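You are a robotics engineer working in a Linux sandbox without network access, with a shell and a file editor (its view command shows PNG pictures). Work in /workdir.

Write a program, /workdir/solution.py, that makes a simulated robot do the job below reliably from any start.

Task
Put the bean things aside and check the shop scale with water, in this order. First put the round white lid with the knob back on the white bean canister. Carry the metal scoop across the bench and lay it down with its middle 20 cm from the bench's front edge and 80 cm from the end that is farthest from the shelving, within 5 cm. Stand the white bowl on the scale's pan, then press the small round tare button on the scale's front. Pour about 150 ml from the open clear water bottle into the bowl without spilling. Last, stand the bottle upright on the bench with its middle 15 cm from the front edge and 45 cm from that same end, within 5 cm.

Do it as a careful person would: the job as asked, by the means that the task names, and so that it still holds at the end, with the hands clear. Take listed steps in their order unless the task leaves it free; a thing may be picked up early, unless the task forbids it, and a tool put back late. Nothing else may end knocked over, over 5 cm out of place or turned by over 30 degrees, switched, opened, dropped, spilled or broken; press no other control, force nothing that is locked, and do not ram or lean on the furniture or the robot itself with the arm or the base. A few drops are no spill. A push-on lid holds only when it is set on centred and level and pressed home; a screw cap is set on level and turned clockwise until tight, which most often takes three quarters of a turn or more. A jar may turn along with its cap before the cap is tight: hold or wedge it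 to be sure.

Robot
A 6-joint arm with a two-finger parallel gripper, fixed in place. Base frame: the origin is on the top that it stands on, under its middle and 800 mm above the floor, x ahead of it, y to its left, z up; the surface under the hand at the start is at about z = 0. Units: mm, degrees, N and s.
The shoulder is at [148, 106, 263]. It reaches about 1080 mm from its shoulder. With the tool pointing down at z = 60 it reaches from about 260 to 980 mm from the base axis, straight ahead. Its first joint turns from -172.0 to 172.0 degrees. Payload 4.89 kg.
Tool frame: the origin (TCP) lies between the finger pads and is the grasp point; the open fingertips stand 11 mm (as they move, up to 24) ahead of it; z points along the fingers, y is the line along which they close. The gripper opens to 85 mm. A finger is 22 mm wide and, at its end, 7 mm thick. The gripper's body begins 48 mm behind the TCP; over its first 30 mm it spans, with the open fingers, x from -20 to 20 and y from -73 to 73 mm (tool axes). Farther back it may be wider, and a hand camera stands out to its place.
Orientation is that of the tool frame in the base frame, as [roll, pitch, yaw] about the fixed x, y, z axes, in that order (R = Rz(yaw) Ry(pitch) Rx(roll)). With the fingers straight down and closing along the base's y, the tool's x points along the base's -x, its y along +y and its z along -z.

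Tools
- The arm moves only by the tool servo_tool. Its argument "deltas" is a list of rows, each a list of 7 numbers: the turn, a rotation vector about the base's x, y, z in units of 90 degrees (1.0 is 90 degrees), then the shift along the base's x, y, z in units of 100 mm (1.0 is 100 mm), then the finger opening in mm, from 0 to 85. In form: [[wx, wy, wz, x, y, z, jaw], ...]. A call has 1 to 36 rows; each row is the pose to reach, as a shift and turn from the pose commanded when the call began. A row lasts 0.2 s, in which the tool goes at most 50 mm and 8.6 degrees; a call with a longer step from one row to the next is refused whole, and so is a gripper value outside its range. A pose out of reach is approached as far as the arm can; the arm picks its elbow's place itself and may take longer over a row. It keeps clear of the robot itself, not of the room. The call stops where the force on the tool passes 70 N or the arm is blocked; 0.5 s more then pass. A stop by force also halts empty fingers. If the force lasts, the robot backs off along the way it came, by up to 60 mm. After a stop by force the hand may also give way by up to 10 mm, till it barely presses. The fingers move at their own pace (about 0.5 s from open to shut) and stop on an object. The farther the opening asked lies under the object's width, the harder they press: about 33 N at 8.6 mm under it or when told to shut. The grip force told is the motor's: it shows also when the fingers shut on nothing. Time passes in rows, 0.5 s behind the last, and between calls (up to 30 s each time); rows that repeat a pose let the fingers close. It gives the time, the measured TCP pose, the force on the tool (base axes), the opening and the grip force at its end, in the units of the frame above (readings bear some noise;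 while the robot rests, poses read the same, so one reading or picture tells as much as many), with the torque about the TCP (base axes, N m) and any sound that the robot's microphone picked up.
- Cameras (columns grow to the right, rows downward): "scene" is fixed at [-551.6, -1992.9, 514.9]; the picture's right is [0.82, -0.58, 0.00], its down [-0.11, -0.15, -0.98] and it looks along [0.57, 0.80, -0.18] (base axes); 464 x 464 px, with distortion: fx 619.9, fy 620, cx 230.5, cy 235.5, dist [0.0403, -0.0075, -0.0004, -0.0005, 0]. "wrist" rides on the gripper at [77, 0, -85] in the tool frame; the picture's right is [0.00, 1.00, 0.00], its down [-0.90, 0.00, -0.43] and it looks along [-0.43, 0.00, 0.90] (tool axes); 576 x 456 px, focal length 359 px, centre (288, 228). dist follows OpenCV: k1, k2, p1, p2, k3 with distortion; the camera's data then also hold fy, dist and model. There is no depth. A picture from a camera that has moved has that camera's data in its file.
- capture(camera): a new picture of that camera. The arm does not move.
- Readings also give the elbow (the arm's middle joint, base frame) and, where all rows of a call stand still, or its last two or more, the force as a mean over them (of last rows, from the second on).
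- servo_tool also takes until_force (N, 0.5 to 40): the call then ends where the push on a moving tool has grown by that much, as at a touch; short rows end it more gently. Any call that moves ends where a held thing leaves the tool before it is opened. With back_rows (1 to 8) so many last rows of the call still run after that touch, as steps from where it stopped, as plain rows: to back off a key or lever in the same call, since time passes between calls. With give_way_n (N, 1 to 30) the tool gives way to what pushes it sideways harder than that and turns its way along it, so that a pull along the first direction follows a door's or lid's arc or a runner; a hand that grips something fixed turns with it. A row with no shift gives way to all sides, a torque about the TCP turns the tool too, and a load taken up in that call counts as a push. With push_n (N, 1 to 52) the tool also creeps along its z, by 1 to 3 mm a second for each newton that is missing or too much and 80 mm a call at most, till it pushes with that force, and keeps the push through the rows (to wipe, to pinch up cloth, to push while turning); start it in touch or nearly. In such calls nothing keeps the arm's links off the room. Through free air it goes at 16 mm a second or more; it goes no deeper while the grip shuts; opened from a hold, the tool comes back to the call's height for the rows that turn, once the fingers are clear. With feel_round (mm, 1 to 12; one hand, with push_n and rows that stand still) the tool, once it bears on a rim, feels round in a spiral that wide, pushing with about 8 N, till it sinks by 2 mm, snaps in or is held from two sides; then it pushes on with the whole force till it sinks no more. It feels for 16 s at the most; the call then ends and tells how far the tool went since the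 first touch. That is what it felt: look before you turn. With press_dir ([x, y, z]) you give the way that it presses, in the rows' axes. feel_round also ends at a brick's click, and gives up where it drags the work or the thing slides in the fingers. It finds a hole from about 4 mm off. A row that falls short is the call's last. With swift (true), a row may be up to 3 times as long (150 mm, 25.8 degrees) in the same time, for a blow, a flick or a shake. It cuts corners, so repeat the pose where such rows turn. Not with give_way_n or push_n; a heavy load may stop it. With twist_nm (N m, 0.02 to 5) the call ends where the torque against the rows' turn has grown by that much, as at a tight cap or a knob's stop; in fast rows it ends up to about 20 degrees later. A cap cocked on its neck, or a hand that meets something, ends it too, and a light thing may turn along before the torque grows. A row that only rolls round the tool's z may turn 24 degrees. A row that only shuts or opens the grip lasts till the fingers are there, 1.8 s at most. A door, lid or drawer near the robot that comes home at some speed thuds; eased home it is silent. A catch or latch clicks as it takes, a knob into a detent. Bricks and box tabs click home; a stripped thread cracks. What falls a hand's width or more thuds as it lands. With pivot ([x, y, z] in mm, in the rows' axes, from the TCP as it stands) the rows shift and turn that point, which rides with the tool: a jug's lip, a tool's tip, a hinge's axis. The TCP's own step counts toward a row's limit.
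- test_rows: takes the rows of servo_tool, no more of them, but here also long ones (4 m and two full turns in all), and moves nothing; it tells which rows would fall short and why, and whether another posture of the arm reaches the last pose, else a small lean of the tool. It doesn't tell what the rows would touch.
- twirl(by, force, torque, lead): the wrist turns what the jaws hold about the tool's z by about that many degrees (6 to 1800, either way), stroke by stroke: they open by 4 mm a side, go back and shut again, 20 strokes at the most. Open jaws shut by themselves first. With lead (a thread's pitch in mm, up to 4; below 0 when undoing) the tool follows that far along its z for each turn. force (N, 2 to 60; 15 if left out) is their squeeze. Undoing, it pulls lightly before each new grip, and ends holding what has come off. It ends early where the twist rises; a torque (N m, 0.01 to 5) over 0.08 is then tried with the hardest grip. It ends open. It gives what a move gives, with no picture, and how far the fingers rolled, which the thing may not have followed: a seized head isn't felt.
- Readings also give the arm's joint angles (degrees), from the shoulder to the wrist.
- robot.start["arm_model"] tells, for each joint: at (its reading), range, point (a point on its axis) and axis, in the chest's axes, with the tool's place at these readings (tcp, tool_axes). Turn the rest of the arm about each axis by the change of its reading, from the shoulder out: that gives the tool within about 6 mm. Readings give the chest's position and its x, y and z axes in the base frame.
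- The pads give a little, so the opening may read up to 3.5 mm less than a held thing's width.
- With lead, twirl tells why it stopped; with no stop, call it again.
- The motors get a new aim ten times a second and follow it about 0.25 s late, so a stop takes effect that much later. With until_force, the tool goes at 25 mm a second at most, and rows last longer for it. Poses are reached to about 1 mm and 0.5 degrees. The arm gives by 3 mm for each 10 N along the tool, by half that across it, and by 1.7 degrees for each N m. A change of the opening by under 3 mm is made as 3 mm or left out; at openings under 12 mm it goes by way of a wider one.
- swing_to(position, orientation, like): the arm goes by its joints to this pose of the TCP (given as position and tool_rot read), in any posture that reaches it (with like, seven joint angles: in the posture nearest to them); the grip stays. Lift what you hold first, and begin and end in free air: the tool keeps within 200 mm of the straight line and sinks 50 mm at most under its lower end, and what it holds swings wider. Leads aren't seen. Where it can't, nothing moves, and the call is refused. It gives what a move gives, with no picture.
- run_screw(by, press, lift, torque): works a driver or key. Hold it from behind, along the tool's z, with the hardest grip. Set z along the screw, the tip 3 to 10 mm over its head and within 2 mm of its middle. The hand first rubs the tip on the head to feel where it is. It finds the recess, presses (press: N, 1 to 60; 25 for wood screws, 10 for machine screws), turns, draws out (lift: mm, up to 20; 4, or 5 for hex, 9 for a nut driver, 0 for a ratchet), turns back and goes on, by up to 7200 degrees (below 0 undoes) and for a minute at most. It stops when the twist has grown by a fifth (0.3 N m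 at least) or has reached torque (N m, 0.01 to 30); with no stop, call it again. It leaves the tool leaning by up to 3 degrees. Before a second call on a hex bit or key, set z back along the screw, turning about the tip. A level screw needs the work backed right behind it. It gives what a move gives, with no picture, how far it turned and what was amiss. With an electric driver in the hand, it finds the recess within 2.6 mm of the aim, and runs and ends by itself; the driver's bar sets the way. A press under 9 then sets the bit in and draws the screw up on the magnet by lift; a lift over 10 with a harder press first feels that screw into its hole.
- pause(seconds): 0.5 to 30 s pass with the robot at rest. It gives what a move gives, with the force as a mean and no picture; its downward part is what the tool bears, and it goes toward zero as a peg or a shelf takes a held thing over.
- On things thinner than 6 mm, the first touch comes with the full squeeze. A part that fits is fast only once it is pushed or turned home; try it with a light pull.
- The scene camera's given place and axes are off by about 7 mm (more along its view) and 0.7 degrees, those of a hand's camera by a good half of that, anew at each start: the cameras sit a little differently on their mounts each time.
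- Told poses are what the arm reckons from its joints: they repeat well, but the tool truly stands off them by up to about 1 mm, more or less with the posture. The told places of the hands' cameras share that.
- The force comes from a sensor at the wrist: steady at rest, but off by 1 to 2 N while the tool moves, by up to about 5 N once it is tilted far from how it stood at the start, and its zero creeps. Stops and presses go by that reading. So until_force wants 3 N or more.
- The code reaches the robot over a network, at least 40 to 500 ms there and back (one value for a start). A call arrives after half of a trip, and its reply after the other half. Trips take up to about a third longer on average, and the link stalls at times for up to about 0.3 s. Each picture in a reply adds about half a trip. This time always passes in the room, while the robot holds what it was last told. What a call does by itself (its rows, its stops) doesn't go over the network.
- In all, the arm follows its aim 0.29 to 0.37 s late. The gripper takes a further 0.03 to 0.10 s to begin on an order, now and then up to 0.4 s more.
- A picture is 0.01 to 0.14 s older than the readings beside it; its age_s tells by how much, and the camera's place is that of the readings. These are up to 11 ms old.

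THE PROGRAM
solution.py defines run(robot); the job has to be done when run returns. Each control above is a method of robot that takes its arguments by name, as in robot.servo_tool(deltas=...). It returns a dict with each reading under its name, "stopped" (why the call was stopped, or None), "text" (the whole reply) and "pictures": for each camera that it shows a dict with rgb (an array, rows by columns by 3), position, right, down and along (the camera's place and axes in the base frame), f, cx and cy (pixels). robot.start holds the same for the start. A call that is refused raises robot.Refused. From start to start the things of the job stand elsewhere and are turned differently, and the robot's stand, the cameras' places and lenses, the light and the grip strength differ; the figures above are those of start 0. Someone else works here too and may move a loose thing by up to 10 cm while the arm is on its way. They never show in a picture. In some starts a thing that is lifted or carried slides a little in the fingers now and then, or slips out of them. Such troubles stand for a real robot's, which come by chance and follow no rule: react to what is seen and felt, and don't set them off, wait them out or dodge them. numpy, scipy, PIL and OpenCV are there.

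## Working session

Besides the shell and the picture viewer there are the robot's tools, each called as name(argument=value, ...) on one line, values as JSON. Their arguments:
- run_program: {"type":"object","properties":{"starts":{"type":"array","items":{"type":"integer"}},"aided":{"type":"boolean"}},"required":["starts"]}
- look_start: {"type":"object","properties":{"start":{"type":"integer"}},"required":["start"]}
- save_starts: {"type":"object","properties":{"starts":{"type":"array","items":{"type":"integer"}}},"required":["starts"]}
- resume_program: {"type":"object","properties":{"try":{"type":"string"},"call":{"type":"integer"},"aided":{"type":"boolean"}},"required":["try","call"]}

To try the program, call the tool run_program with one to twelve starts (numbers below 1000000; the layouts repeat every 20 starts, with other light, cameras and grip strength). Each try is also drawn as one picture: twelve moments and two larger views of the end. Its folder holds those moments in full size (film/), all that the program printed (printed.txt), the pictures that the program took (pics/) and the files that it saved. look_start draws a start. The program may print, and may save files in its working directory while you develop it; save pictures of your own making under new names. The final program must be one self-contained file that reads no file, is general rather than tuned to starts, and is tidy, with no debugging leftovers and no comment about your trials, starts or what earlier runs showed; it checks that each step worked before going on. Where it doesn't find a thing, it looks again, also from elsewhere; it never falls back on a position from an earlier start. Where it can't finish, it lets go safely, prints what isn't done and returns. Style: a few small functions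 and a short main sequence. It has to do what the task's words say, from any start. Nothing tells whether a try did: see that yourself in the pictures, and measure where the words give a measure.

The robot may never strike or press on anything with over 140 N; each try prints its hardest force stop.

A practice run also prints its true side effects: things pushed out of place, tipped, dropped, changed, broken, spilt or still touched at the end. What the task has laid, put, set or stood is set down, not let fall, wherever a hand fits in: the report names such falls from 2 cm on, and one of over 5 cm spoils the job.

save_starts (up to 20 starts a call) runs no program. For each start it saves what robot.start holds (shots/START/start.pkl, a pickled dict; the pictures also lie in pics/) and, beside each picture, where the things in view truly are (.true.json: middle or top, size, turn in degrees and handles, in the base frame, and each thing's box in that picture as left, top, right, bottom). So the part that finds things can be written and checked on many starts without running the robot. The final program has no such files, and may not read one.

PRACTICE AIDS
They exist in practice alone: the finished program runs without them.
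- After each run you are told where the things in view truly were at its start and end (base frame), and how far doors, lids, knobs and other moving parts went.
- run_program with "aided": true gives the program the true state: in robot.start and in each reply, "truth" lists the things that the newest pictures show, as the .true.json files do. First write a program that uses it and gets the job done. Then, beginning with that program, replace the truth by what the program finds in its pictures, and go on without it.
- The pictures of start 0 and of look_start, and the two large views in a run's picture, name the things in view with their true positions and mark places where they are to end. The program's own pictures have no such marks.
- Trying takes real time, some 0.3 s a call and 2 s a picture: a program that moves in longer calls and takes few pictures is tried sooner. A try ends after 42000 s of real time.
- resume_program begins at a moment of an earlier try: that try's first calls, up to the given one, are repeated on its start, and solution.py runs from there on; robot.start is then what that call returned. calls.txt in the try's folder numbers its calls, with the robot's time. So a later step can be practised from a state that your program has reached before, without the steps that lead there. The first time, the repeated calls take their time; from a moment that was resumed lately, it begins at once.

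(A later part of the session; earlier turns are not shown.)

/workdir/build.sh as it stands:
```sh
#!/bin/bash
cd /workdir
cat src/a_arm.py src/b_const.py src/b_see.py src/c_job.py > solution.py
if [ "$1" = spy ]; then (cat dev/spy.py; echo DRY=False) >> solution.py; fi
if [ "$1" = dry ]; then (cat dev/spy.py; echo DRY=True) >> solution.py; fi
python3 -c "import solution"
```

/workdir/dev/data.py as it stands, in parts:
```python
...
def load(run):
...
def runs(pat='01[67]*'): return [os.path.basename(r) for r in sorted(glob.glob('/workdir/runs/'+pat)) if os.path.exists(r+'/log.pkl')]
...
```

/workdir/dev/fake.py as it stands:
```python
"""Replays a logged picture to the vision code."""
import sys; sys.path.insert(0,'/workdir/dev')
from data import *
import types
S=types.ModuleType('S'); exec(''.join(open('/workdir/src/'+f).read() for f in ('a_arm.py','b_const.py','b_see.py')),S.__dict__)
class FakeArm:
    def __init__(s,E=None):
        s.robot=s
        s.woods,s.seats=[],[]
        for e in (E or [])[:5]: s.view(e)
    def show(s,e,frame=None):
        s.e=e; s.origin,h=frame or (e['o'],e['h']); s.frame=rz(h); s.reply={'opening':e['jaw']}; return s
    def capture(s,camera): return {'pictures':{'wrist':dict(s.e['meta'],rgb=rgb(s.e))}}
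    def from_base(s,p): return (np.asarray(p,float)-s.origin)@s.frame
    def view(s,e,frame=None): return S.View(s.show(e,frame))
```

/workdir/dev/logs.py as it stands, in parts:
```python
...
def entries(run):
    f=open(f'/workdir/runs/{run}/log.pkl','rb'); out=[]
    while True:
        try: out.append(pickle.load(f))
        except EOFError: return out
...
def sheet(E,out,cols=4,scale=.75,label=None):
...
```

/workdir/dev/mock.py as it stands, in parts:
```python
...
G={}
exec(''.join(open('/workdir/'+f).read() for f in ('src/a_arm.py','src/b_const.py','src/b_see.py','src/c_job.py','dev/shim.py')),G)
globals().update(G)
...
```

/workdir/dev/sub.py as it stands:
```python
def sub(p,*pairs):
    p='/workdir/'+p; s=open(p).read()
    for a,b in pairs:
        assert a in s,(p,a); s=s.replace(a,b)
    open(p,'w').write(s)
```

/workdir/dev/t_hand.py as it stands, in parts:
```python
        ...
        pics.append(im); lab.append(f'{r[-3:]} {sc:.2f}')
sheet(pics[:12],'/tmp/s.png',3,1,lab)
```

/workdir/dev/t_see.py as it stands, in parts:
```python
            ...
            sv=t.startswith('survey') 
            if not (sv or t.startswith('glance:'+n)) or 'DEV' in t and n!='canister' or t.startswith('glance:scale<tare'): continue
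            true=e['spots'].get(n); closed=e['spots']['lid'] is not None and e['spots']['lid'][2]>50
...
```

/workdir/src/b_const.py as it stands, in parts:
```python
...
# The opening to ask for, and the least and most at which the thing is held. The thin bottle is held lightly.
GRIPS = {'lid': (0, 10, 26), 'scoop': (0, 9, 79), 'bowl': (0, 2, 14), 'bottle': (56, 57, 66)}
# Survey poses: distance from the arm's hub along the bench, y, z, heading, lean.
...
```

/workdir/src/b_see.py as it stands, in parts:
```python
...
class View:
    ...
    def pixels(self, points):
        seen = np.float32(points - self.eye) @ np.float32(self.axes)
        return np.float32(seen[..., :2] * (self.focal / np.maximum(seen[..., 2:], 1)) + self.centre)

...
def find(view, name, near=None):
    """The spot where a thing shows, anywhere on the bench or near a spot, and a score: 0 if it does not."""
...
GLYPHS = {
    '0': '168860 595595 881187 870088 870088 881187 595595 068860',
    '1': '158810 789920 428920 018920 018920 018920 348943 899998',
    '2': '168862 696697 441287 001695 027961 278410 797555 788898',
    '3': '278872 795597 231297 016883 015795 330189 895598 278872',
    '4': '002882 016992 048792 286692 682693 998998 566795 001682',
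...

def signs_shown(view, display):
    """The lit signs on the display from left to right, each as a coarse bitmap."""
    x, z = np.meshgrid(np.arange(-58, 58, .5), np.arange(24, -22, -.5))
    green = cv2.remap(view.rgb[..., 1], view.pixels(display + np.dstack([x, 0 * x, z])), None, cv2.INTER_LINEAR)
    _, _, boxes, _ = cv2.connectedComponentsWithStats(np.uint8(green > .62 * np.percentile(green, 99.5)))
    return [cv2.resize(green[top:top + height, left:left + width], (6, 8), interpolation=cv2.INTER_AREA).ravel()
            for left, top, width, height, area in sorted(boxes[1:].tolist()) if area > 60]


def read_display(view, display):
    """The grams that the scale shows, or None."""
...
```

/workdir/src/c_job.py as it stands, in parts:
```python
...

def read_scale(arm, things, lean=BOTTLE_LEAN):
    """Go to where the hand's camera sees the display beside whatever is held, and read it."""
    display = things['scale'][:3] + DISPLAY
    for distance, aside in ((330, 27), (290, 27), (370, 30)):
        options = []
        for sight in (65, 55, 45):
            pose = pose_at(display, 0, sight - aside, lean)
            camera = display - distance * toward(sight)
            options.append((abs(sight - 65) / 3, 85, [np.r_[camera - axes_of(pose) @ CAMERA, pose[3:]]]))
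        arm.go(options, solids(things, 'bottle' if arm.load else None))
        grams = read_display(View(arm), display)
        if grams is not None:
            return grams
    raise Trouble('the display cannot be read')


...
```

```bash
cd /workdir; cat > dev/t_read.py <<'E'
import sys; sys.path.insert(0,'/workdir/dev')
from fake import *
pics=[];lab=[]
for r in runs(sys.argv[1]):
    E=entries(r)
    for e in E: e['o'],e['h']=e['origin'],e['heading']
    A=FakeArm(E); sc=None
    for i,e in enumerate(E):
        if e['tag'].startswith('glance:scale'): sc=S.find(A.view(e),'scale',e['spot'])[0]
        if not e['tag'].startswith('read_scale'): continue
        v=A.view(e); D=sc[:3]+S.DISPLAY; t=''
        for b in S.signs_shown(v,D):
            m=sorted(((np.corrcoef(b,[int(x) for x in g.replace(' ','')])[0,1],c) for c,g in S.GLYPHS.items()),reverse=True)
            t+=f'{m[0][1]}:{m[0][0]:.2f}/{m[1][0]:.2f} '
        g=S.read_display(v,D)
        if g or g is None or len(sys.argv)>2: print(r,i,g,t)
        x,z=np.meshgrid(np.arange(-70,70,.5),np.arange(34,-32,-.5))
        pics.append(np.uint8(cv2.remap(v.rgb,v.pixels(D+np.dstack([x,0*x,z])),None,1))); lab.append(f'{r[-3:]} {i} -> {g}')
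sheet(pics,'/tmp/s.png',6,.9,lab)
E
python3 dev/t_read.py '021*'
```

```text
021_start240 43 65 6:0.95/0.74 5:0.97/0.72 g:0.98/0.81 
021_start240 44 140 1:0.98/0.40 4:0.98/0.24 0:0.99/0.70 g:0.98/0.80 
021_start243 42 65 6:0.94/0.75 5:0.96/0.71 g:0.98/0.73 
021_start243 43 140 1:1.00/0.45 4:0.99/0.22 0:0.99/0.69 g:0.97/0.79 
021_start245 42 80 8:0.97/0.77 0:0.98/0.72 g:0.99/0.73 
021_start245 43 150 1:0.99/0.43 5:0.95/0.75 0:0.99/0.69 g:0.99/0.72 
021_start251 38 80 8:0.97/0.75 0:0.98/0.68 g:0.99/0.75 
021_start251 39 155 1:0.98/0.42 5:0.96/0.78 5:0.93/0.77 g:0.95/0.85 
021_start257 36 55 5:0.96/0.73 5:0.95/0.70 g:0.99/0.75 
021_start257 37 120 1:1.00/0.43 2:0.99/0.50 0:0.98/0.70 g:0.97/0.82 
021_start257 38 145 1:0.99/0.40 4:0.98/0.24 5:0.92/0.72 g:0.99/0.79 
```

View /tmp/s.png

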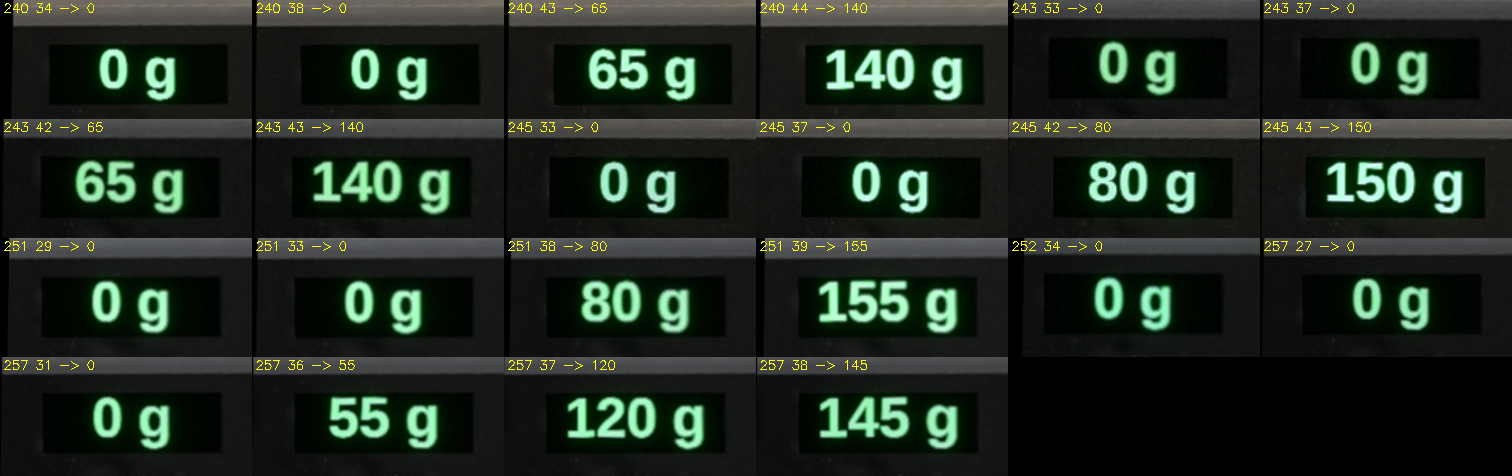

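```bash
cd /workdir; python3 - <<'E'
import sys; sys.path.insert(0,'dev')
from sub import sub
s=open('src/b_see.py').read()
i=s.index('def signs_shown')
s=s[:i]+'''def signs_shown(view, display, level):
    """The signs on the display that are lit to that level, from left to right, each as a coarse bitmap."""
    x, z = np.meshgrid(np.arange(-62, 62, .5), np.arange(24, -22, -.5))
    green = cv2.remap(view.rgb[..., 1], view.pixels(display + np.dstack([x, 0 * x, z])), None, cv2.INTER_LINEAR)
    _, _, boxes, _ = cv2.connectedComponentsWithStats(np.uint8(green > level * np.percentile(green, 99.5)))
    boxes = [box for box in sorted(boxes[1:].tolist()) if box[4] > 60]
    if any(width > height for _, _, width, height, _ in boxes):
        return []
    return [cv2.resize(green[top:top + height, left:left + width], (6, 8), interpolation=cv2.INTER_AREA).ravel()
            for left, top, width, height, _ in boxes]


def likeness(bitmap, sign):
    return np.corrcoef(bitmap, [int(level) for level in GLYPHS[sign].replace(' ', '')])[0, 1]


def read_display(view, display):
    """The grams that the scale shows, or None."""
    for level in (.62, .7, .54, .78):
        bitmaps = signs_shown(view, display, level)
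        digits = [max('0123456789', key=lambda digit: likeness(bitmap, digit)) for bitmap in bitmaps[:-1]]
        if digits and min(map(likeness, bitmaps, digits + ['g'])) > .8:
            return int(''.join(digits))
    return None
'''
open('src/b_see.py','w').write(s)
sub('dev/t_read.py',("S.signs_shown(v,D)","S.signs_shown(v,D,.62)"))
E
cat > dev/t_blur.py <<'E'
import sys; sys.path.insert(0,'/workdir/dev')
from fake import *
import collections
res=collections.defaultdict(lambda:[0,0,0])
LAB={('108',40):10,('108',41):70,('108',42):130,('110',33):40,('110',34):120}
for r in runs('0*'):
    if r<'016': continue
    if r<'018': E=load(r)
    else:
        E=entries(r)
        for e in E: e['o'],e['h']=e['origin'],e['heading']
    A=FakeArm(E); sc=np.array([-129.5,469,0,0])
    for i,e in enumerate(E):
        if r>'018' and e['tag'].startswith('glance:scale'): sc=S.find(A.view(e),'scale',e['spot'])[0]
        if not e['tag'].startswith('read_scale') or sc is None: continue
        v=A.view(e); D=sc[:3]+S.DISPLAY; g=S.read_display(v,D); im=v.rgb
        if g is None: print('none',r,i)
        for b in (.5,.8,1.1,1.4,1.8):
          for gain in (.7,1,1.5):
            v.rgb=np.clip(cv2.GaussianBlur(im,(0,0),b)*gain+np.random.normal(0,4,im.shape),0,255).astype(np.float32); h=S.read_display(v,D)
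            res[b,gain][0 if h==g else 1 if h is None else 2]+=1
            if h is not None and h!=g: print(b,gain,g,h)
for k,v in res.items(): print(k,v)
E
python3 dev/t_blur.py
```

```text
(0.5, 0.7) [72, 0, 0]
(0.5, 1) [72, 0, 0]
(0.5, 1.5) [69, 3, 0]
(0.8, 0.7) [72, 0, 0]
(0.8, 1) [72, 0, 0]
(0.8, 1.5) [68, 4, 0]
(1.1, 0.7) [72, 0, 0]
(1.1, 1) [72, 0, 0]
(1.1, 1.5) [66, 6, 0]
(1.4, 0.7) [72, 0, 0]
(1.4, 1) [72, 0, 0]
(1.4, 1.5) [60, 12, 0]
(1.8, 0.7) [72, 0, 0]
(1.8, 1) [72, 0, 0]
(1.8, 1.5) [49, 23, 0]
```

```bash
cd /workdir; python3 - <<'E'
import sys; sys.path.insert(0,'dev')
from sub import sub
sub('src/b_see.py',("green = cv2.remap(view.rgb[..., 1], view","light = cv2.remap(view.rgb.sum(axis=2), view"),
("np.uint8(green > level * np.percentile(green, 99.5))","np.uint8(light > level * np.percentile(light, 99.5))"),
("cv2.resize(green[top","cv2.resize(light[top"))
E
python3 dev/t_blur.py; python3 dev/t_read.py '021*'
```

```text
(0.5, 0.7) [72, 0, 0]
(0.5, 1) [72, 0, 0]
(0.5, 1.5) [72, 0, 0]
(0.8, 0.7) [72, 0, 0]
(0.8, 1) [72, 0, 0]
(0.8, 1.5) [72, 0, 0]
(1.1, 0.7) [72, 0, 0]
(1.1, 1) [72, 0, 0]
(1.1, 1.5) [71, 1, 0]
(1.4, 0.7) [72, 0, 0]
(1.4, 1) [72, 0, 0]
(1.4, 1.5) [71, 1, 0]
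(1.8, 0.7) [72, 0, 0]
(1.8, 1) [72, 0, 0]
(1.8, 1.5) [71, 1, 0]
021_start240 43 65 6:0.98/0.73 5:0.95/0.73 g:0.99/0.77 
021_start240 44 140 1:0.99/0.43 4:0.99/0.22 0:0.99/0.68 g:0.99/0.79 
021_start243 42 65 6:0.94/0.75 5:0.95/0.73 g:0.98/0.72 
021_start243 43 140 1:1.00/0.45 4:0.99/0.22 0:0.99/0.69 g:0.97/0.79 
021_start245 42 80 8:0.94/0.73 0:0.98/0.72 g:0.99/0.73 
021_start245 43 150 1:0.99/0.44 5:0.93/0.74 0:0.98/0.72 g:0.99/0.71 
021_start251 38 80 8:0.97/0.75 0:0.98/0.70 g:0.99/0.72 
021_start251 39 155 1:0.99/0.44 5:0.96/0.75 5:0.93/0.77 g:0.99/0.80 
021_start257 36 55 5:0.95/0.68 5:0.95/0.71 g:0.98/0.76 
021_start257 37 120 1:1.00/0.43 2:0.99/0.49 0:0.99/0.70 g:0.98/0.78 
021_start257 38 145 1:0.99/0.41 4:0.98/0.24 5:0.93/0.71 g:0.98/0.75 
```

```bash
cd /workdir; sed -i 's/np.arange(24, -22, -.5)/np.arange(19, -29, -.5)/' src/b_see.py; python3 dev/t_blur.py | tail -4; ./build.sh spy; (time python3 dev/mock.py 2 4) 2>&1 | tail
```

```text
(1.4, 1.5) [71, 1, 0]
(1.8, 0.7) [72, 0, 0]
(1.8, 1) [72, 0, 0]
(1.8, 1.5) [71, 1, 0]
2 lid 50 23 0 | sco 45 -48 0 | bow 40 102 18 | While pouring the water and standing the bottle down: the bottle is not in the fingers. | While pouring the water and standing the bottle down: the bottle is not in the fingers. | While pouring the water and standing the bottle down: the bottle is not in the fingers. | While pouring the water and standing the bottle down: the bottle is not in the fingers. | While pouring the water and standing the bottle down: the bottle is not in the fingers. | While pouring the water and standing the bottle down: the bottle is not in the fingers. | Not done: pouring the water and standing the bottle down T 338 121 3.0
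4 lid 50 32 0 | sco 45 1 0 | bow 40 120 18 | While pouring the water and standing the bottle down: the bottle is not in the fingers. | While pouring the water and standing the bottle down: the bottle is not in the fingers. | While pouring the water and standing the bottle down: the bottle is not in the fingers. | While pouring the water and standing the bottle down: the bottle is not in the fingers. | While pouring the water and standing the bottle down: the bottle is not in the fingers. | While pouring the water and standing the bottle down: the bottle is not in the fingers. | Not done: pouring the water and standing the bottle down T 328 120 3.3

real	0m6.645s
user	0m6.445s
sys	0m0.063s
```

```bash
cd /workdir; grep -n "opening\|56\|57" dev/mock.py
```

```text
10:        th,R,o,yaw=viz.layout(k); th.setdefault('lid132',dict(name='lid',centre=list(o+R@[-57,103,22]),size=[132,132,44],foot_top_z=[0,44])); th['stamp']=dict(name='stamp',centre=list(o+R@[320,-77,39]))
12:    def reply(s,**k): return dict(position=s.p,tool_rot=Rotation.from_matrix(s.R).as_euler('xyz',degrees=True),stopped=k.get('stopped'),opening=s.open,gripper_force=20,force=[0,0,0],time_s=s.t,heard='snap click' if k.get('stopped') else '')
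19:            n=min(('L','flour scoop','cereal bowl','water bottle'),key=lambda n:abs(apart(s.th[n]['centre'],s.p)-{'cereal bowl':73,'flour scoop':45}.get(n,0))); s.held=n; s.open={'L':21,'flour scoop':18,'cereal bowl':5,'water bottle':57}[n]
```

```bash
cd /workdir; sed -i "s/'water bottle':57/'water bottle':58/" dev/mock.py; sed -i "s/'bottle': (56, 57, 66)/'bottle': (56, 55, 66)/" src/b_const.py; ./build.sh spy; python3 dev/mock.py $(seq 0 19) 2>&1 | cut -c1-200
```

```text
0 lid 50 14 -12 | sco 45 -34 0 | bow 40 80 18 | bot 85 -26 63 | While pouring the water and standing the bottle down: the bottle is not at its place. | bot 85 -26 63 | While pouring the water and stan
1 lid 50 14 -12 | sco 85 17 20 | bow 40 81 18 | bot 85 -164 63 | While pouring the water and standing the bottle down: the bottle is not at its place. | bot 85 -164 63 | While pouring the water and st
2 lid 50 23 0 | sco 45 -48 0 | bow 40 102 18 | bot 85 -56 63 | While pouring the water and standing the bottle down: the bottle is not at its place. | bot 85 -56 63 | While pouring the water and stand
3 lid 50 32 0 | sco 45 18 0 | bow 40 75 18 | bot 85 28 63 | While pouring the water and standing the bottle down: the bottle is not at its place. | bot 85 28 63 | While pouring the water and standing 
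4 lid 50 32 0 | sco 45 1 0 | bow 40 120 18 | bot 85 -51 63 | While pouring the water and standing the bottle down: the bottle is not at its place. | bot 85 -51 63 | While pouring the water and standin
5 lid 50 14 -12 | sco 45 -31 10 | bow 40 -53 18 | bot 85 64 63 | While pouring the water and standing the bottle down: the bottle is not at its place. | bot 85 64 63 | While pouring the water and stan
6 lid 50 14 -12 | sco 85 -62 30 | bow 40 82 18 | bot 85 -62 63 | While pouring the water and standing the bottle down: the bottle is not at its place. | bot 85 -62 63 | While pouring the water and sta
7 lid 50 32 0 | sco 45 50 10 | bow 40 -45 18 | bot 85 -115 63 | While pouring the water and standing the bottle down: the bottle is not at its place. | bot 85 -115 63 | While pouring the water and sta
8 lid 50 32 0 | sco 45 -64 0 | bow 40 120 18 | bot 85 -58 55 | While pouring the water and standing the bottle down: the bottle is not at its place. | bot 85 -58 55 | While pouring the water and stand
9 lid 50 14 -12 | sco 85 -45 20 | bow 40 66 18 | bot 85 -31 63 | While pouring the water and standing the bottle down: the bottle is not at its place. | bot 85 -31 63 | While pouring the water and sta
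10 lid 50 13 -12 | sco 45 -91 0 | bow 40 81 18 | bot 85 72 63 | While pouring the water and standing the bottle down: the bottle is not at its place. | bot 85 72 63 | While pouring the water and stand
11 lid 50 32 0 | sco 45 13 0 | bow 40 90 18 | bot 85 -71 63 | While pouring the water and standing the bottle down: the bottle is not at its place. | bot 85 -71 63 | While pouring the water and standi
12 lid 50 24 0 | sco 45 13 0 | bow 40 72 18 | bot 85 68 63 | While pouring the water and standing the bottle down: the bottle is not at its place. | bot 85 68 63 | While pouring the water and standing
13 lid 50 37 -12 | sco 85 -46 20 | bow 40 -45 18 | bot 85 -26 63 | While pouring the water and standing the bottle down: the bottle is not at its place. | bot 85 -26 63 | While pouring the water and s
14 lid 50 8 0 | sco 45 36 0 | bow 40 -81 18 | bot 85 61 63 | While pouring the water and standing the bottle down: the bottle is not at its place. | bot 85 61 63 | While pouring the water and standing
15 lid 50 8 0 | sco 45 -1 10 | bow 40 85 18 | bot 85 -49 63 | While pouring the water and standing the bottle down: the bottle is not at its place. | bot 85 -49 63 | While pouring the water and standi
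16 lid 50 14 -12 | sco 45 -22 0 | bow 40 82 18 | bot 85 85 63 | While pouring the water and standing the bottle down: the bottle is not at its place. | bot 85 85 63 | While pouring the water and stand
17 lid 50 23 0 | sco 45 40 10 | bow 40 57 18 | bot 85 60 63 | While pouring the water and standing the bottle down: the bottle is not at its place. | bot 85 60 63 | While pouring the water and standin
18 lid 50 23 0 | sco 45 -24 10 | bow 40 -65 18 | bot 85 79 63 | While pouring the water and standing the bottle down: the bottle is not at its place. | bot 85 79 63 | While pouring the water and stand
19 lid 50 23 0 | sco 45 -52 0 | bow 40 86 18 | bot 85 -57 63 | While pouring the water and standing the bottle down: the bottle is not at its place. | bot 85 -57 63 | While pouring the water and stand
```

```bash
cd /workdir; sed -n 14,60p dev/mock.py | cut -c1-330
```

```text
        d=np.array(deltas); s.calls+=1; assert len(d)<=36
        Rs=Rotation.from_rotvec(np.vstack([[0,0,0],d[:,:3]])*90,degrees=True); st=np.degrees((Rs[1:]*Rs[:-1].inv()).magnitude()).max(); sp=np.linalg.norm(np.diff(np.vstack([[0,0,0],d[:,3:6]]),axis=0),axis=1).max()*100
        assert st<8.6 and sp<50,(st,sp)
        s.p=s.p+100*d[-1,3:6]; s.R=Rs[-1].as_matrix()@s.R; s.t+=.2*len(d)+.5; jaw=d[-1,6]
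        if jaw<s.open-1 and len(d)==2 and s.held is None and s.p[2]<120 and jaw in (0,50):
            n=min(('L','flour scoop','cereal bowl','water bottle'),key=lambda n:abs(apart(s.th[n]['centre'],s.p)-{'cereal bowl':73,'flour scoop':45}.get(n,0))); s.held=n; s.open={'L':21,'flour scoop':18,'cereal bowl':5,'water bottle':58}[n]
            s.rel=[(np.array(x)-s.p)@s.R for x in [s.th[n]['centre']]+s.th[n].get('handles',[])]
        elif s.held is None or jaw>s.open: s.held=None; s.open=jaw
        if s.held:
            t=s.th[s.held]; t['centre'],*t['handles']=[s.p+s.R@x for x in s.rel]; t['foot_top_z']=[t['centre'][2]-t['size'][2]/2]
        return s.reply(stopped='touch' if until_force and until_force<5 else None)
    def test_rows(s,deltas): assert len(deltas)<=36; return {}
    def pause(s,seconds): s.t+=seconds; return {'mean force':0}
    def capture(s,camera): return dict(truth=list(s.th.values()),pictures={camera:dict(rgb=np.zeros((2,2,3),np.uint8))})
if __name__=='__main__':
  for k in map(int,sys.argv[1:]):
    out=[]; G['print']=lambda *a: out.append(' '.join(map(str,a))) if not str(a[0]).startswith(('  weight','  before','  button','  lid','   moved')) else 0
    t=time.time(); m=Mock(k); G['run'](m); print(k,' | '.join(out).replace('held','').replace('touch -12.0',''),'T',round(m.t),m.calls,round(time.time()-t,1))
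```

```bash
cd /workdir; sed -i "s/jaw in (0,50)/jaw in (0,56)/" dev/mock.py; python3 dev/mock.py $(seq 0 19) 2>&1 | cut -c1-200 | grep -c "The scale shows"; python3 dev/mock.py 1 8 | cut -c1-200; tail -3 solution.py
```

```text
20
1 lid 50 14 -12 | sco 85 17 20 | bow 40 81 18 | bot 85 -164 63 | The scale shows 150 g. T 230 78 2.3
8 lid 50 32 0 | sco 45 -64 0 | bow 40 120 18 | bot 85 -58 55 | The scale shows 150 g. T 205 74 2.3
def pour_once(arm,things,spot,hold,tilt):
    print('tilt',round(tilt,1),'jaw',arm.reply['opening'],arm.reply['gripper_force'],end=' '); _pour(arm,things,spot,hold,56 if DRY else tilt)
DRY=False
```

run_program(starts=[262,264,268,270,272,273,274,276,278,279])

```text
start 262: the program ran to its end; ended at 293 s after 156 calls; force stops 0; side effects: none; picture: runs/022_start262/film.png
truly, at the start (base frame, mm): bean canister middle [471.0, -287.0, 60.0], turned 22.0 degrees; flour scoop middle [384.0, -726.0, 21.0], turned 87.0 degrees; packing bench top top [302.0, -221.0, 0.0], turned -45.0 degrees; cereal bowl middle [629.0, -375.0, 34.0], turned -45.0 degrees; shop scale pan top [895.0, -491.0, 105.0], turned -45.0 degrees; shop scale tare button middle [822.0, -649.0, 64.0], slid to -0.0 (shut 0.0, open 2.0); water bottle middle [260.0, -583.0, 107.0], turned -82.0 degrees
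truly, at the end (base frame, mm): bean canister middle [471.0, -287.0, 60.0], turned 22.0 degrees; flour scoop middle [158.0, -368.0, 21.0], turned 135.0 degrees; packing bench top top [302.0, -221.0, 0.0], turned -45.0 degrees; cereal bowl middle [878.0, -486.0, 139.0], turned -86.0 degrees; shop scale tare button middle [822.0, -649.0, 64.0], slid to -0.0 (shut 0.0, open 2.0); water bottle middle [368.0, -653.0, 107.0], turned -177.0 degrees; rubber stamp middle [474.0, -502.0, 39.0], turned -45.0 degrees; ink pad middle [573.0, -587.0, 8.0], turned -45.0 degrees
truly, parts that move: shop scale tare button slides from 0 (shut) to 2 (open) mm: -0 at the start, -0 to 1.5 on the way, -0 at the end; price checker switch turns from -7 (shut) to 7 (open) degrees: -7 at the start, -7 to -7 on the way, -7 at the end; left packing bench drawer slides from 0 (shut) to 620 (open) mm: 0 at the start, 0 to 0 on the way, 0 at the end; right packing bench drawer slides from 0 (shut) to 620 (open) mm: 0 at the start, 0 to 0 on the way, 0 at the end; top steel chest drawer slides from 0 (shut) to 455 (open) mm: 0 at the start, 0 to 0 on the way, 0 at the end
lid0.99/1 lid0.98/1 lid0.85/0 inhand [ 0.  -2.5  0. ] 0.7 touch 0.6
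sco0.37/1 sco0.51/2 sco0.49/2 touch -1.5
bow0.99/0 bow0.95/1 bow0.89/1 touch 1.5
0 g 0 g bot0.24/3 bot0.36/14 bot0.36/14 tilt 82.0 jaw 58.8 9.1 80 g tilt 85.3 jaw 58.8 9.0 140 g touch 1.3
The scale shows 140 g.

start 264: the program ran to its end; ended at 293 s after 157 calls; force stops 0; side effects: none; picture: runs/022_start264/film.png
truly, at the start (base frame, mm): bean canister middle [494.0, 124.0, 60.0], turned 5.0 degrees; flour scoop middle [863.0, -165.0, 21.0], turned -180.0 degrees; packing bench top top [370.0, 57.0, 0.0], turned 0.0 degrees; cereal bowl middle [660.0, 157.0, 34.0], turned -92.0 degrees; shop scale pan top [980.0, 285.0, 105.0], turned 0.0 degrees; shop scale tare button middle [1040.0, 121.0, 64.0], slid to -0.0 (shut 0.0, open 2.0); water bottle middle [599.0, -209.0, 107.0], turned 41.0 degrees; lid middle [250.0, 0.0, 7.0], turned 0.0 degrees; lid middle [313.0, 160.0, 22.0], turned 0.0 degrees; price checker switch middle [523.0, 369.0, 284.0], turned to -7.0 degrees (shut -7.0, open 7.0); rubber stamp middle [690.0, -20.0, 39.0], turned 0.0 degrees
truly, at the end (base frame, mm): bean canister middle [494.0, 124.0, 60.0], turned 4.0 degrees; flour scoop middle [363.0, -149.0, 21.0], turned 152.0 degrees; packing bench top top [370.0, 57.0, 0.0], turned 0.0 degrees; cereal bowl middle [963.0, 276.0, 139.0], turned -133.0 degrees; shop scale tare button middle [1040.0, 121.0, 64.0], slid to -0.0 (shut 0.0, open 2.0); water bottle middle [711.0, -202.0, 107.0], turned 58.0 degrees; rubber stamp middle [690.0, -20.0, 39.0], turned 0.0 degrees; ink pad middle [820.0, -10.0, 8.0], turned 0.0 degrees
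truly, parts that move: shop scale tare button slides from 0 (shut) to 2 (open) mm: -0 at the start, -0 to 0.9 on the way, -0 at the end; price checker switch turns from -7 (shut) to 7 (open) degrees: -7 at the start, -7 to -7 on the way, -7 at the end; left packing bench drawer slides from 0 (shut) to 620 (open) mm: 0 at the start, 0 to 0 on the way, 0 at the end; right packing bench drawer slides from 0 (shut) to 620 (open) mm: 0 at the start, 0 to 0 on the way, 0 at the end
lid0.99/3 lid0.97/3 lid0.88/3 inhand [ 0.   1.  -1.5] 0.75 touch 1.7
sco0.33/5 sco0.50/5 sco0.50/6 touch -0.2
bow0.98/2 bow0.87/3 bow0.79/3 touch 1.3
0 g 0 g bot0.35/2 bot0.36/14 bot0.36/14 tilt 82.0 jaw 57.6 6.6 65 g tilt 86.0 jaw 58.1 6.9 145 g touch 0.7
The scale shows 145 g.

start 268: the program ran to its end; ended at 296 s after 161 calls; force stops 0; side effects: none; picture: runs/022_start268/film.png
truly, at the start (base frame, mm): bean canister middle [490.0, 127.0, 60.0], turned 105.0 degrees; flour scoop middle [845.0, -228.0, 21.0], turned -65.0 degrees; packing bench top top [370.0, 57.0, 0.0], turned 0.0 degrees; cereal bowl middle [663.0, 162.0, 34.0], turned 4.0 degrees; shop scale pan top [980.0, 285.0, 105.0], turned 0.0 degrees; shop scale tare button middle [1040.0, 121.0, 64.0], slid to -0.0 (shut 0.0, open 2.0); water bottle middle [365.0, 10.0, 107.0], turned 180.0 degrees; price checker switch middle [523.0, 369.0, 284.0], turned to -7.0 degrees (shut -7.0, open 7.0); lid middle [313.0, 160.0, 22.0], turned 0.0 degrees; plastic bag middle [301.0, 361.0, 12.0], its own corners [[478.0, 293.0, 20.0], [467.0, 452.0, 24.0], [89.0, 407.0, 11.0], [92.0, 287.0, 18.0]], 68% lying open; lid middle [720.0, 360.0, 59.0], turned 90.0 degrees
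truly, at the end (base frame, mm): bean canister middle [490.0, 127.0, 60.0], turned 105.0 degrees; flour scoop middle [363.0, -156.0, 21.0], turned -28.0 degrees; packing bench top top [370.0, 57.0, 0.0], turned 0.0 degrees; cereal bowl middle [967.0, 276.0, 139.0], turned -38.0 degrees; shop scale tare button middle [1040.0, 121.0, 64.0], slid to -0.0 (shut 0.0, open 2.0); water bottle middle [722.0, -202.0, 107.0], turned 99.0 degrees; rubber stamp middle [690.0, -20.0, 39.0], turned 0.0 degrees; ink pad middle [820.0, -10.0, 8.0], turned 0.0 degrees
truly, parts that move: shop scale tare button slides from 0 (shut) to 2 (open) mm: -0 at the start, -0 to 1.1 on the way, -0 at the end; price checker switch turns from -7 (shut) to 7 (open) degrees: -7 at the start, -7 to -7 on the way, -7 at the end; left packing bench drawer slides from 0 (shut) to 620 (open) mm: 0 at the start, 0 to 0 on the way, 0 at the end; right packing bench drawer slides from 0 (shut) to 620 (open) mm: 0 at the start, 0 to 0 on the way, 0 at the end; top steel chest drawer slides from 0 (shut) to 455 (open) mm: 0 at the start, 0 to 0 on the way, 0 at the end
lid0.98/0 lid0.98/0 lid0.86/1 inhand [ 0.5  0.  -1.5] 0.73 touch -0.5
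sco0.63/1 sco0.61/2 sco0.60/2 touch -7.7
bow0.97/1 bow0.94/1 bow0.92/0 touch 1.2
0 g 0 g bot0.23/1 bot0.36/14 bot0.36/14 tilt 82.0 jaw 59.2 10.3 70 g tilt 85.8 jaw 59.2 10.1 150 g touch 0.3
The scale shows 150 g.

start 270: the program ran to its end; ended at 385 s after 178 calls; force stops 1, the hardest at 70 N; side effects: none; picture: runs/022_start270/film.png
truly, at the start (base frame, mm): bean canister middle [180.0, 371.0, 60.0], turned 45.0 degrees; flour scoop middle [783.0, 510.0, 21.0], turned -47.0 degrees; packing bench top top [186.0, 267.0, 0.0], turned 45.0 degrees; cereal bowl middle [303.0, 544.0, 34.0], turned -148.0 degrees; shop scale pan top [456.0, 859.0, 105.0], turned 45.0 degrees; shop scale tare button middle [614.0, 786.0, 64.0], slid to -0.0 (shut 0.0, open 2.0); water bottle middle [415.0, 315.0, 107.0], turned 33.0 degrees; price checker switch middle [74.0, 595.0, 284.0], turned to -7.0 degrees (shut -7.0, open 7.0); lid middle [219.0, 728.0, 59.0], turned 135.0 degrees; rubber stamp middle [467.0, 438.0, 39.0], turned 45.0 degrees; food box middle [219.0, 728.0, 30.0], turned 135.0 degrees
truly, at the end (base frame, mm): bean canister middle [180.0, 371.0, 60.0], turned 45.0 degrees; flour scoop middle [326.0, 106.0, 21.0], turned 21.0 degrees; packing bench top top [186.0, 267.0, 0.0], turned 45.0 degrees; cereal bowl middle [451.0, 841.0, 139.0], turned -146.0 degrees; shop scale tare button middle [614.0, 786.0, 64.0], slid to -0.0 (shut 0.0, open 2.0); water bottle middle [635.0, 341.0, 107.0], turned -44.0 degrees; rubber stamp middle [467.0, 438.0, 39.0], turned 45.0 degrees; ink pad middle [552.0, 537.0, 8.0], turned 45.0 degrees
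truly, parts that move: shop scale tare button slides from 0 (shut) to 2 (open) mm: -0 at the start, -0 to 1.4 on the way, -0 at the end; price checker switch turns from -7 (shut) to 7 (open) degrees: -7 at the start, -7 to -7 on the way, -7 at the end; left packing bench drawer slides from 0 (shut) to 620 (open) mm: 0 at the start, 0 to 0 on the way, 0 at the end; right packing bench drawer slides from 0 (shut) to 620 (open) mm: 0 at the start, 0 to 0 on the way, 0 at the end; top steel chest drawer slides from 0 (shut) to 455 (open) mm: 0 at the start, 0 to 0 on the way, 0 at the end
lid0.96/2 lid0.92/2 lid0.87/2 inhand [-2.  -1.   0.8] 0.75 touch 1.2
sco0.60/3 sco0.60/3 sco0.59/5 touch -7.5
bow0.99/0 bow0.92/1 bow0.87/1 touch 0.3
0 g 0 g bot0.14/3 bot0.36/14 bot0.36/14 tilt 82.0 jaw 59.2 8.1 70 g tilt 85.8 jaw 59.2 6.7 70 g tilt 89.6 jaw 58.8 5.8 120 g tilt 91.0 jaw 58.8 6.0 150 g touch 3.9
The scale shows 150 g.

start 272: the program ran to its end; ended at 322 s after 168 calls; force stops 0; side effects: none; picture: runs/022_start272/film.png
truly, at the start (base frame, mm): bean canister middle [501.0, -225.0, 60.0], turned -163.0 degrees; flour scoop middle [367.0, -724.0, 21.0], turned 147.0 degrees; packing bench top top [302.0, -221.0, 0.0], turned -45.0 degrees; cereal bowl middle [629.0, -375.0, 34.0], turned -45.0 degrees; shop scale pan top [895.0, -491.0, 105.0], turned -45.0 degrees; shop scale tare button middle [822.0, -649.0, 64.0], slid to -0.0 (shut 0.0, open 2.0); water bottle middle [395.0, -433.0, 107.0], turned 74.0 degrees; price checker switch middle [630.0, -109.0, 284.0], turned to -7.0 degrees (shut -7.0, open 7.0); plastic bag middle [468.0, 43.0, 12.0], its own corners [[545.0, -131.0, 20.0], [650.0, -10.0, 24.0], [351.0, 225.0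, 11.0], [267.0, 138.0, 18.0]], 68% lying open; lid middle [334.0, -108.0, 22.0], turned -45.0 degrees
truly, at the end (base frame, mm): bean canister middle [501.0, -226.0, 60.0], turned -163.0 degrees; flour scoop middle [167.0, -370.0, 21.0], turned 75.0 degrees; packing bench top top [302.0, -221.0, 0.0], turned -45.0 degrees; cereal bowl middle [884.0, -490.0, 139.0], turned -56.0 degrees; shop scale pan top [895.0, -491.0, 105.0], turned -45.0 degrees; shop scale tare button middle [822.0, -649.0, 64.0], slid to -0.0 (shut 0.0, open 2.0); water bottle middle [374.0, -659.0, 107.0], turned 101.0 degrees; rubber stamp middle [474.0, -502.0, 39.0], turned -45.0 degrees; ink pad middle [573.0, -587.0, 8.0], turned -45.0 degrees
truly, parts that move: shop scale tare button slides from 0 (shut) to 2 (open) mm: -0 at the start, -0 to 1.5 on the way, -0 at the end; price checker switch turns from -7 (shut) to 7 (open) degrees: -7 at the start, -7 to -7 on the way, -7 at the end; left packing bench drawer slides from 0 (shut) to 620 (open) mm: 0 at the start, 0 to 0 on the way, 0 at the end; right packing bench drawer slides from 0 (shut) to 620 (open) mm: 0 at the start, 0 to 0 on the way, 0 at the end
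lid0.99/2 lid0.97/2 lid0.83/3 inhand [ 0.5 -1.  -1.5] 0.73 touch 15.7
sco0.32/4 sco0.51/0 sco0.53/1 touch 0.1
bow1.00/2 bow0.92/3 bow0.87/3 touch 0.8
0 g 0 g bot0.30/2 bot0.36/14 bot0.36/14 tilt 82.0 jaw 57.6 12.6 65 g tilt 86.0 jaw 57.6 12.2 155 g touch 6.3
The scale shows 155 g.

start 273: the program ran to its end; ended at 311 s after 166 calls; force stops 0; side effects: none; picture: runs/022_start273/film.png
truly, at the start (base frame, mm): bean canister middle [484.0, -136.0, 60.0], turned 97.0 degrees; flour scoop middle [573.0, -861.0, 21.0], turned -92.0 degrees; packing bench top top [302.0, -150.0, 0.0], turned -45.0 degrees; cereal bowl middle [632.0, -326.0, 34.0], turned -44.0 degrees; shop scale pan top [895.0, -420.0, 105.0], turned -45.0 degrees; shop scale tare button middle [821.0, -578.0, 64.0], slid to -0.0 (shut 0.0, open 2.0); water bottle middle [270.0, -619.0, 107.0], turned -29.0 degrees; price checker switch middle [630.0, -38.0, 284.0], turned to -7.0 degrees (shut -7.0, open 7.0); plastic bag middle [468.0, 113.0, 12.0], its own corners [[545.0, -60.0, 20.0], [650.0, 60.0, 24.0], [351.0, 296.0, 11.0], [267.0, 209.0, 18.0]], 68% lying open; lid middle [334.0, -37.0, 22.0], turned -45.0 degrees
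truly, at the end (base frame, mm): bean canister middle [484.0, -135.0, 60.0], turned 97.0 degrees; flour scoop middle [157.0, -298.0, 21.0], turned -177.0 degrees; packing bench top top [302.0, -150.0, 0.0], turned -45.0 degrees; cereal bowl middle [882.0, -416.0, 139.0], turned 4.0 degrees; shop scale tare button middle [821.0, -578.0, 64.0], slid to -0.0 (shut 0.0, open 2.0); water bottle middle [367.0, -580.0, 107.0], turned -18.0 degrees; rubber stamp middle [474.0, -431.0, 39.0], turned -45.0 degrees; ink pad middle [573.0, -516.0, 8.0], turned -45.0 degrees
truly, parts that move: shop scale tare button slides from 0 (shut) to 2 (open) mm: -0 at the start, -0 to 1.3 on the way, -0 at the end; price checker switch turns from -7 (shut) to 7 (open) degrees: -7 at the start, -7 to -7 on the way, -7 at the end; left packing bench drawer slides from 0 (shut) to 620 (open) mm: 0 at the start, 0 to 0 on the way, 0 at the end; right packing bench drawer slides from 0 (shut) to 620 (open) mm: 0 at the start, 0 to 0 on the way, 0 at the end; top steel chest drawer slides from 0 (shut) to 455 (open) mm: 0 at the start, 0 to 0 on the way, 0 at the end
lid0.98/1 lid0.96/0 lid0.96/0 inhand [ 0.  -1.5 -2.2] 0.88 touch -0.1
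sco0.44/4 sco0.39/3 sco0.23/2 touch 0.7
bow1.00/1 bow0.99/1 bow0.98/0 touch 0.4
0 g 0 g bot0.34/0 bot0.36/14 bot0.36/14 tilt 82.0 jaw 58.5 9.2 70 g tilt 85.8 jaw 58.5 9.2 150 g touch 0.7
The scale shows 150 g.

start 274: the program ran to its end; ended at 295 s after 157 calls; force stops 0; side effects: none; picture: runs/022_start274/film.png
truly, at the start (base frame, mm): bean canister middle [406.0, -215.0, 60.0], turned -45.0 degrees; flour scoop middle [405.0, -677.0, 21.0], turned -9.0 degrees; packing bench top top [302.0, -221.0, 0.0], turned -45.0 degrees; cereal bowl middle [542.0, -347.0, 34.0], turned 98.0 degrees; shop scale pan top [895.0, -491.0, 105.0], turned -45.0 degrees; shop scale tare button middle [822.0, -649.0, 64.0], slid to -0.0 (shut 0.0, open 2.0); water bottle middle [354.0, -483.0, 107.0], turned -56.0 degrees; rubber stamp middle [474.0, -502.0, 39.0], turned -45.0 degrees
truly, at the end (base frame, mm): bean canister middle [406.0, -215.0, 60.0], turned -45.0 degrees; flour scoop middle [148.0, -364.0, 21.0], turned -76.0 degrees; packing bench top top [302.0, -221.0, 0.0], turned -45.0 degrees; cereal bowl middle [878.0, -485.0, 139.0], turned -153.0 degrees; shop scale tare button middle [822.0, -649.0, 64.0], slid to -0.0 (shut 0.0, open 2.0); water bottle middle [365.0, -649.0, 107.0], turned -138.0 degrees; rubber stamp middle [474.0, -502.0, 39.0], turned -45.0 degrees; ink pad middle [573.0, -587.0, 8.0], turned -45.0 degrees
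truly, parts that move: shop scale tare button slides from 0 (shut) to 2 (open) mm: -0 at the start, -0 to 1 on the way, -0 at the end; price checker switch turns from -7 (shut) to 7 (open) degrees: -7 at the start, -7 to -7 on the way, -7 at the end
lid0.98/2 lid0.95/1 lid0.83/1 inhand [ 1.  -1.  -2.2] 0.74 touch 1.1
sco0.58/0 sco0.58/0 sco0.61/1 touch -0.6
bow0.99/1 bow0.99/1 bow0.99/2 touch 0.5
0 g 0 g bot0.31/2 bot0.36/14 bot0.36/14 tilt 82.0 jaw 58.4 8.2 75 g tilt 85.6 jaw 58.4 8.0 150 g touch 0.4
The scale shows 150 g.

start 276: the program ran to its end; ended at 330 s after 155 calls; force stops 0; side effects: none; picture: runs/022_start276/film.png
truly, at the start (base frame, mm): bean canister middle [441.0, -298.0, 60.0], turned -177.0 degrees; flour scoop middle [342.0, -773.0, 21.0], turned -68.0 degrees; packing bench top top [267.0, -256.0, 0.0], turned -45.0 degrees; cereal bowl middle [594.0, -410.0, 34.0], turned -45.0 degrees; shop scale pan top [859.0, -527.0, 105.0], turned -45.0 degrees; shop scale tare button middle [786.0, -685.0, 64.0], slid to -0.0 (shut 0.0, open 2.0); water bottle middle [281.0, -474.0, 107.0], turned 133.0 degrees; rubber stamp middle [438.0, -537.0, 39.0], turned -45.0 degrees; price checker switch middle [595.0, -145.0, 284.0], turned to -7.0 degrees (shut -7.0, open 7.0); lid middle [141.0, -212.0, 7.0], turned -45.0 degrees; lid middle [299.0, -143.0, 22.0], turned -45.0 degrees
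truly, at the end (base frame, mm): bean canister middle [440.0, -298.0, 60.0], turned -177.0 degrees; flour scoop middle [116.0, -396.0, 21.0], turned -81.0 degrees; packing bench top top [267.0, -256.0, 0.0], turned -45.0 degrees; cereal bowl middle [844.0, -523.0, 139.0], turned -55.0 degrees; shop scale tare button middle [786.0, -685.0, 64.0], slid to -0.0 (shut 0.0, open 2.0); water bottle middle [331.0, -681.0, 107.0], turned 26.0 degrees; rubber stamp middle [438.0, -537.0, 39.0], turned -45.0 degrees; ink pad middle [537.0, -622.0, 8.0], turned -45.0 degrees
truly, parts that move: shop scale tare button slides from 0 (shut) to 2 (open) mm: -0 at the start, -0 to 1.6 on the way, -0 at the end; price checker switch turns from -7 (shut) to 7 (open) degrees: -7 at the start, -7 to -7 on the way, -7 at the end; left packing bench drawer slides from 0 (shut) to 620 (open) mm: 0 at the start, 0 to 0 on the way, 0 at the end; right packing bench drawer slides from 0 (shut) to 620 (open) mm: 0 at the start, 0 to 0 on the way, 0 at the end; top steel chest drawer slides from 0 (shut) to 455 (open) mm: 0 at the start, 0 to 0 on the way, 0 at the end
lid0.73/1 lid0.56/1 lid0.36/3 inhand [ 0.   0.  -5.2] 0.89 touch -0.2
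sco0.58/0 sco0.57/1 sco0.56/3 touch 1.1
bow1.00/1 bow0.94/1 bow0.89/1 touch 0.5
0 g 0 g bot0.32/5 bot0.36/14 bot0.36/14 tilt 82.0 jaw 59.2 11.5 80 g tilt 85.3 jaw 59.2 10.9 150 g touch -0.9
The scale shows 150 g.

start 278: the program ran to its end; ended at 360 s after 156 calls; force stops 0; side effects: none; picture: runs/022_start278/film.png
truly, at the start (base frame, mm): bean canister middle [396.0, -249.0, 60.0], turned -46.0 degrees; flour scoop middle [467.0, -858.0, 21.0], turned 110.0 degrees; packing bench top top [302.0, -221.0, 0.0], turned -45.0 degrees; cereal bowl middle [563.0, -349.0, 34.0], turned -33.0 degrees; shop scale pan top [895.0, -491.0, 105.0], turned -45.0 degrees; shop scale tare button middle [822.0, -649.0, 64.0], slid to -0.0 (shut 0.0, open 2.0); water bottle middle [260.0, -580.0, 107.0], turned 90.0 degrees; rubber stamp middle [474.0, -502.0, 39.0], turned -45.0 degrees
truly, at the end (base frame, mm): bean canister middle [396.0, -249.0, 60.0], turned -46.0 degrees; flour scoop middle [159.0, -368.0, 21.0], turned 60.0 degrees; packing bench top top [302.0, -221.0, 0.0], turned -45.0 degrees; cereal bowl middle [879.0, -487.0, 139.0], turned 31.0 degrees; water bottle middle [367.0, -648.0, 107.0], turned -9.0 degrees; rubber stamp middle [474.0, -502.0, 39.0], turned -45.0 degrees; ink pad middle [573.0, -587.0, 8.0], turned -45.0 degrees
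truly, parts that move: shop scale tare button slides from 0 (shut) to 2 (open) mm: -0 at the start, -0 to 1.3 on the way, -0 at the end; price checker switch turns from -7 (shut) to 7 (open) degrees: -7 at the start, -7 to -7 on the way, -7 at the end; left packing bench drawer slides from 0 (shut) to 620 (open) mm: 0 at the start, 0 to 0 on the way, 0 at the end; right packing bench drawer slides from 0 (shut) to 620 (open) mm: 0 at the start, 0 to 0 on the way, 0 at the end; top steel chest drawer slides from 0 (shut) to 455 (open) mm: 0 at the start, 0 to 0 on the way, 0 at the end
lid0.99/1 lid0.98/0 lid0.86/0 inhand [ 0.5 -0.5 -1.5] 0.76 touch -0.2
sco0.37/2 sco0.49/1 sco0.49/2 touch -1.3
bow0.98/1 bow1.00/1 bow1.00/1 touch -0.0
0 g 0 g bot0.40/2 bot0.36/14 bot0.36/14 tilt 82.0 jaw 58.8 11.8 80 g tilt 85.3 jaw 58.8 11.6 155 g touch 0.5
The scale shows 155 g.

start 279: the program ran to its end; ended at 354 s after 167 calls; force stops 0; side effects: none; picture: runs/022_start279/film.png
truly, at the start (base frame, mm): bean canister middle [453.0, -236.0, 60.0], turned 126.0 degrees; flour scoop middle [376.0, -699.0, 21.0], turned -98.0 degrees; packing bench top top [302.0, -221.0, 0.0], turned -45.0 degrees; cereal bowl middle [579.0, -354.0, 34.0], turned 124.0 degrees; shop scale pan top [895.0, -491.0, 105.0], turned -45.0 degrees; shop scale tare button middle [822.0, -649.0, 64.0], slid to -0.0 (shut 0.0, open 2.0); water bottle middle [251.0, -603.0, 107.0], turned 61.0 degrees; price checker switch middle [630.0, -109.0, 284.0], turned to -7.0 degrees (shut -7.0, open 7.0); lid middle [764.0, -254.0, 59.0], turned 45.0 degrees; food box middle [764.0, -254.0, 30.0], turned 45.0 degrees; plastic bag middle [468.0, 43.0, 12.0], its own corners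 [[545.0, -131.0, 20.0], [650.0, -10.0, 24.0], [351.0, 225.0, 11.0], [267.0, 138.0, 18.0]], 68% lying open; lid middle [334.0, -108.0, 22.0], turned -45.0 degrees
truly, at the end (base frame, mm): bean canister middle [452.0, -236.0, 60.0], turned 126.0 degrees; flour scoop middle [156.0, -366.0, 21.0], turned -74.0 degrees; packing bench top top [302.0, -221.0, 0.0], turned -45.0 degrees; cereal bowl middle [882.0, -488.0, 139.0], turned 83.0 degrees; shop scale tare button middle [822.0, -649.0, 64.0], slid to -0.0 (shut 0.0, open 2.0); water bottle middle [372.0, -653.0, 107.0], turned 100.0 degrees; rubber stamp middle [474.0, -502.0, 39.0], turned -45.0 degrees; ink pad middle [573.0, -587.0, 8.0], turned -45.0 degrees
truly, parts that move: shop scale tare button slides from 0 (shut) to 2 (open) mm: -0 at the start, -0 to 1 on the way, -0 at the end; price checker switch turns from -7 (shut) to 7 (open) degrees: -7 at the start, -7 to -7 on the way, -7 at the end; left packing bench drawer slides from 0 (shut) to 620 (open) mm: 0 at the start, 0 to 0 on the way, 0 at the end; right packing bench drawer slides from 0 (shut) to 620 (open) mm: 0 at the start, 0 to 0 on the way, 0 at the end; top steel chest drawer slides from 0 (shut) to 455 (open) mm: 0 at the start, 0 to 0 on the way, 0 at the end
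lid0.99/1 lid0.98/1 lid0.82/1 inhand [0.5 1.  0. ] 0.7 touch 0.3
sco0.63/2 sco0.61/2 sco0.64/5 touch -0.3
bow0.99/1 bow0.91/1 bow0.84/2 touch 0.6
0 g 0 g bot0.33/2 bot0.36/14 bot0.36/14 tilt 82.0 jaw 58.8 5.7 80 g tilt 85.3 jaw 58.8 5.3 135 g tilt 86.0 jaw 58.8 5.6 155 g touch 1.0
The scale shows 155 g.
```

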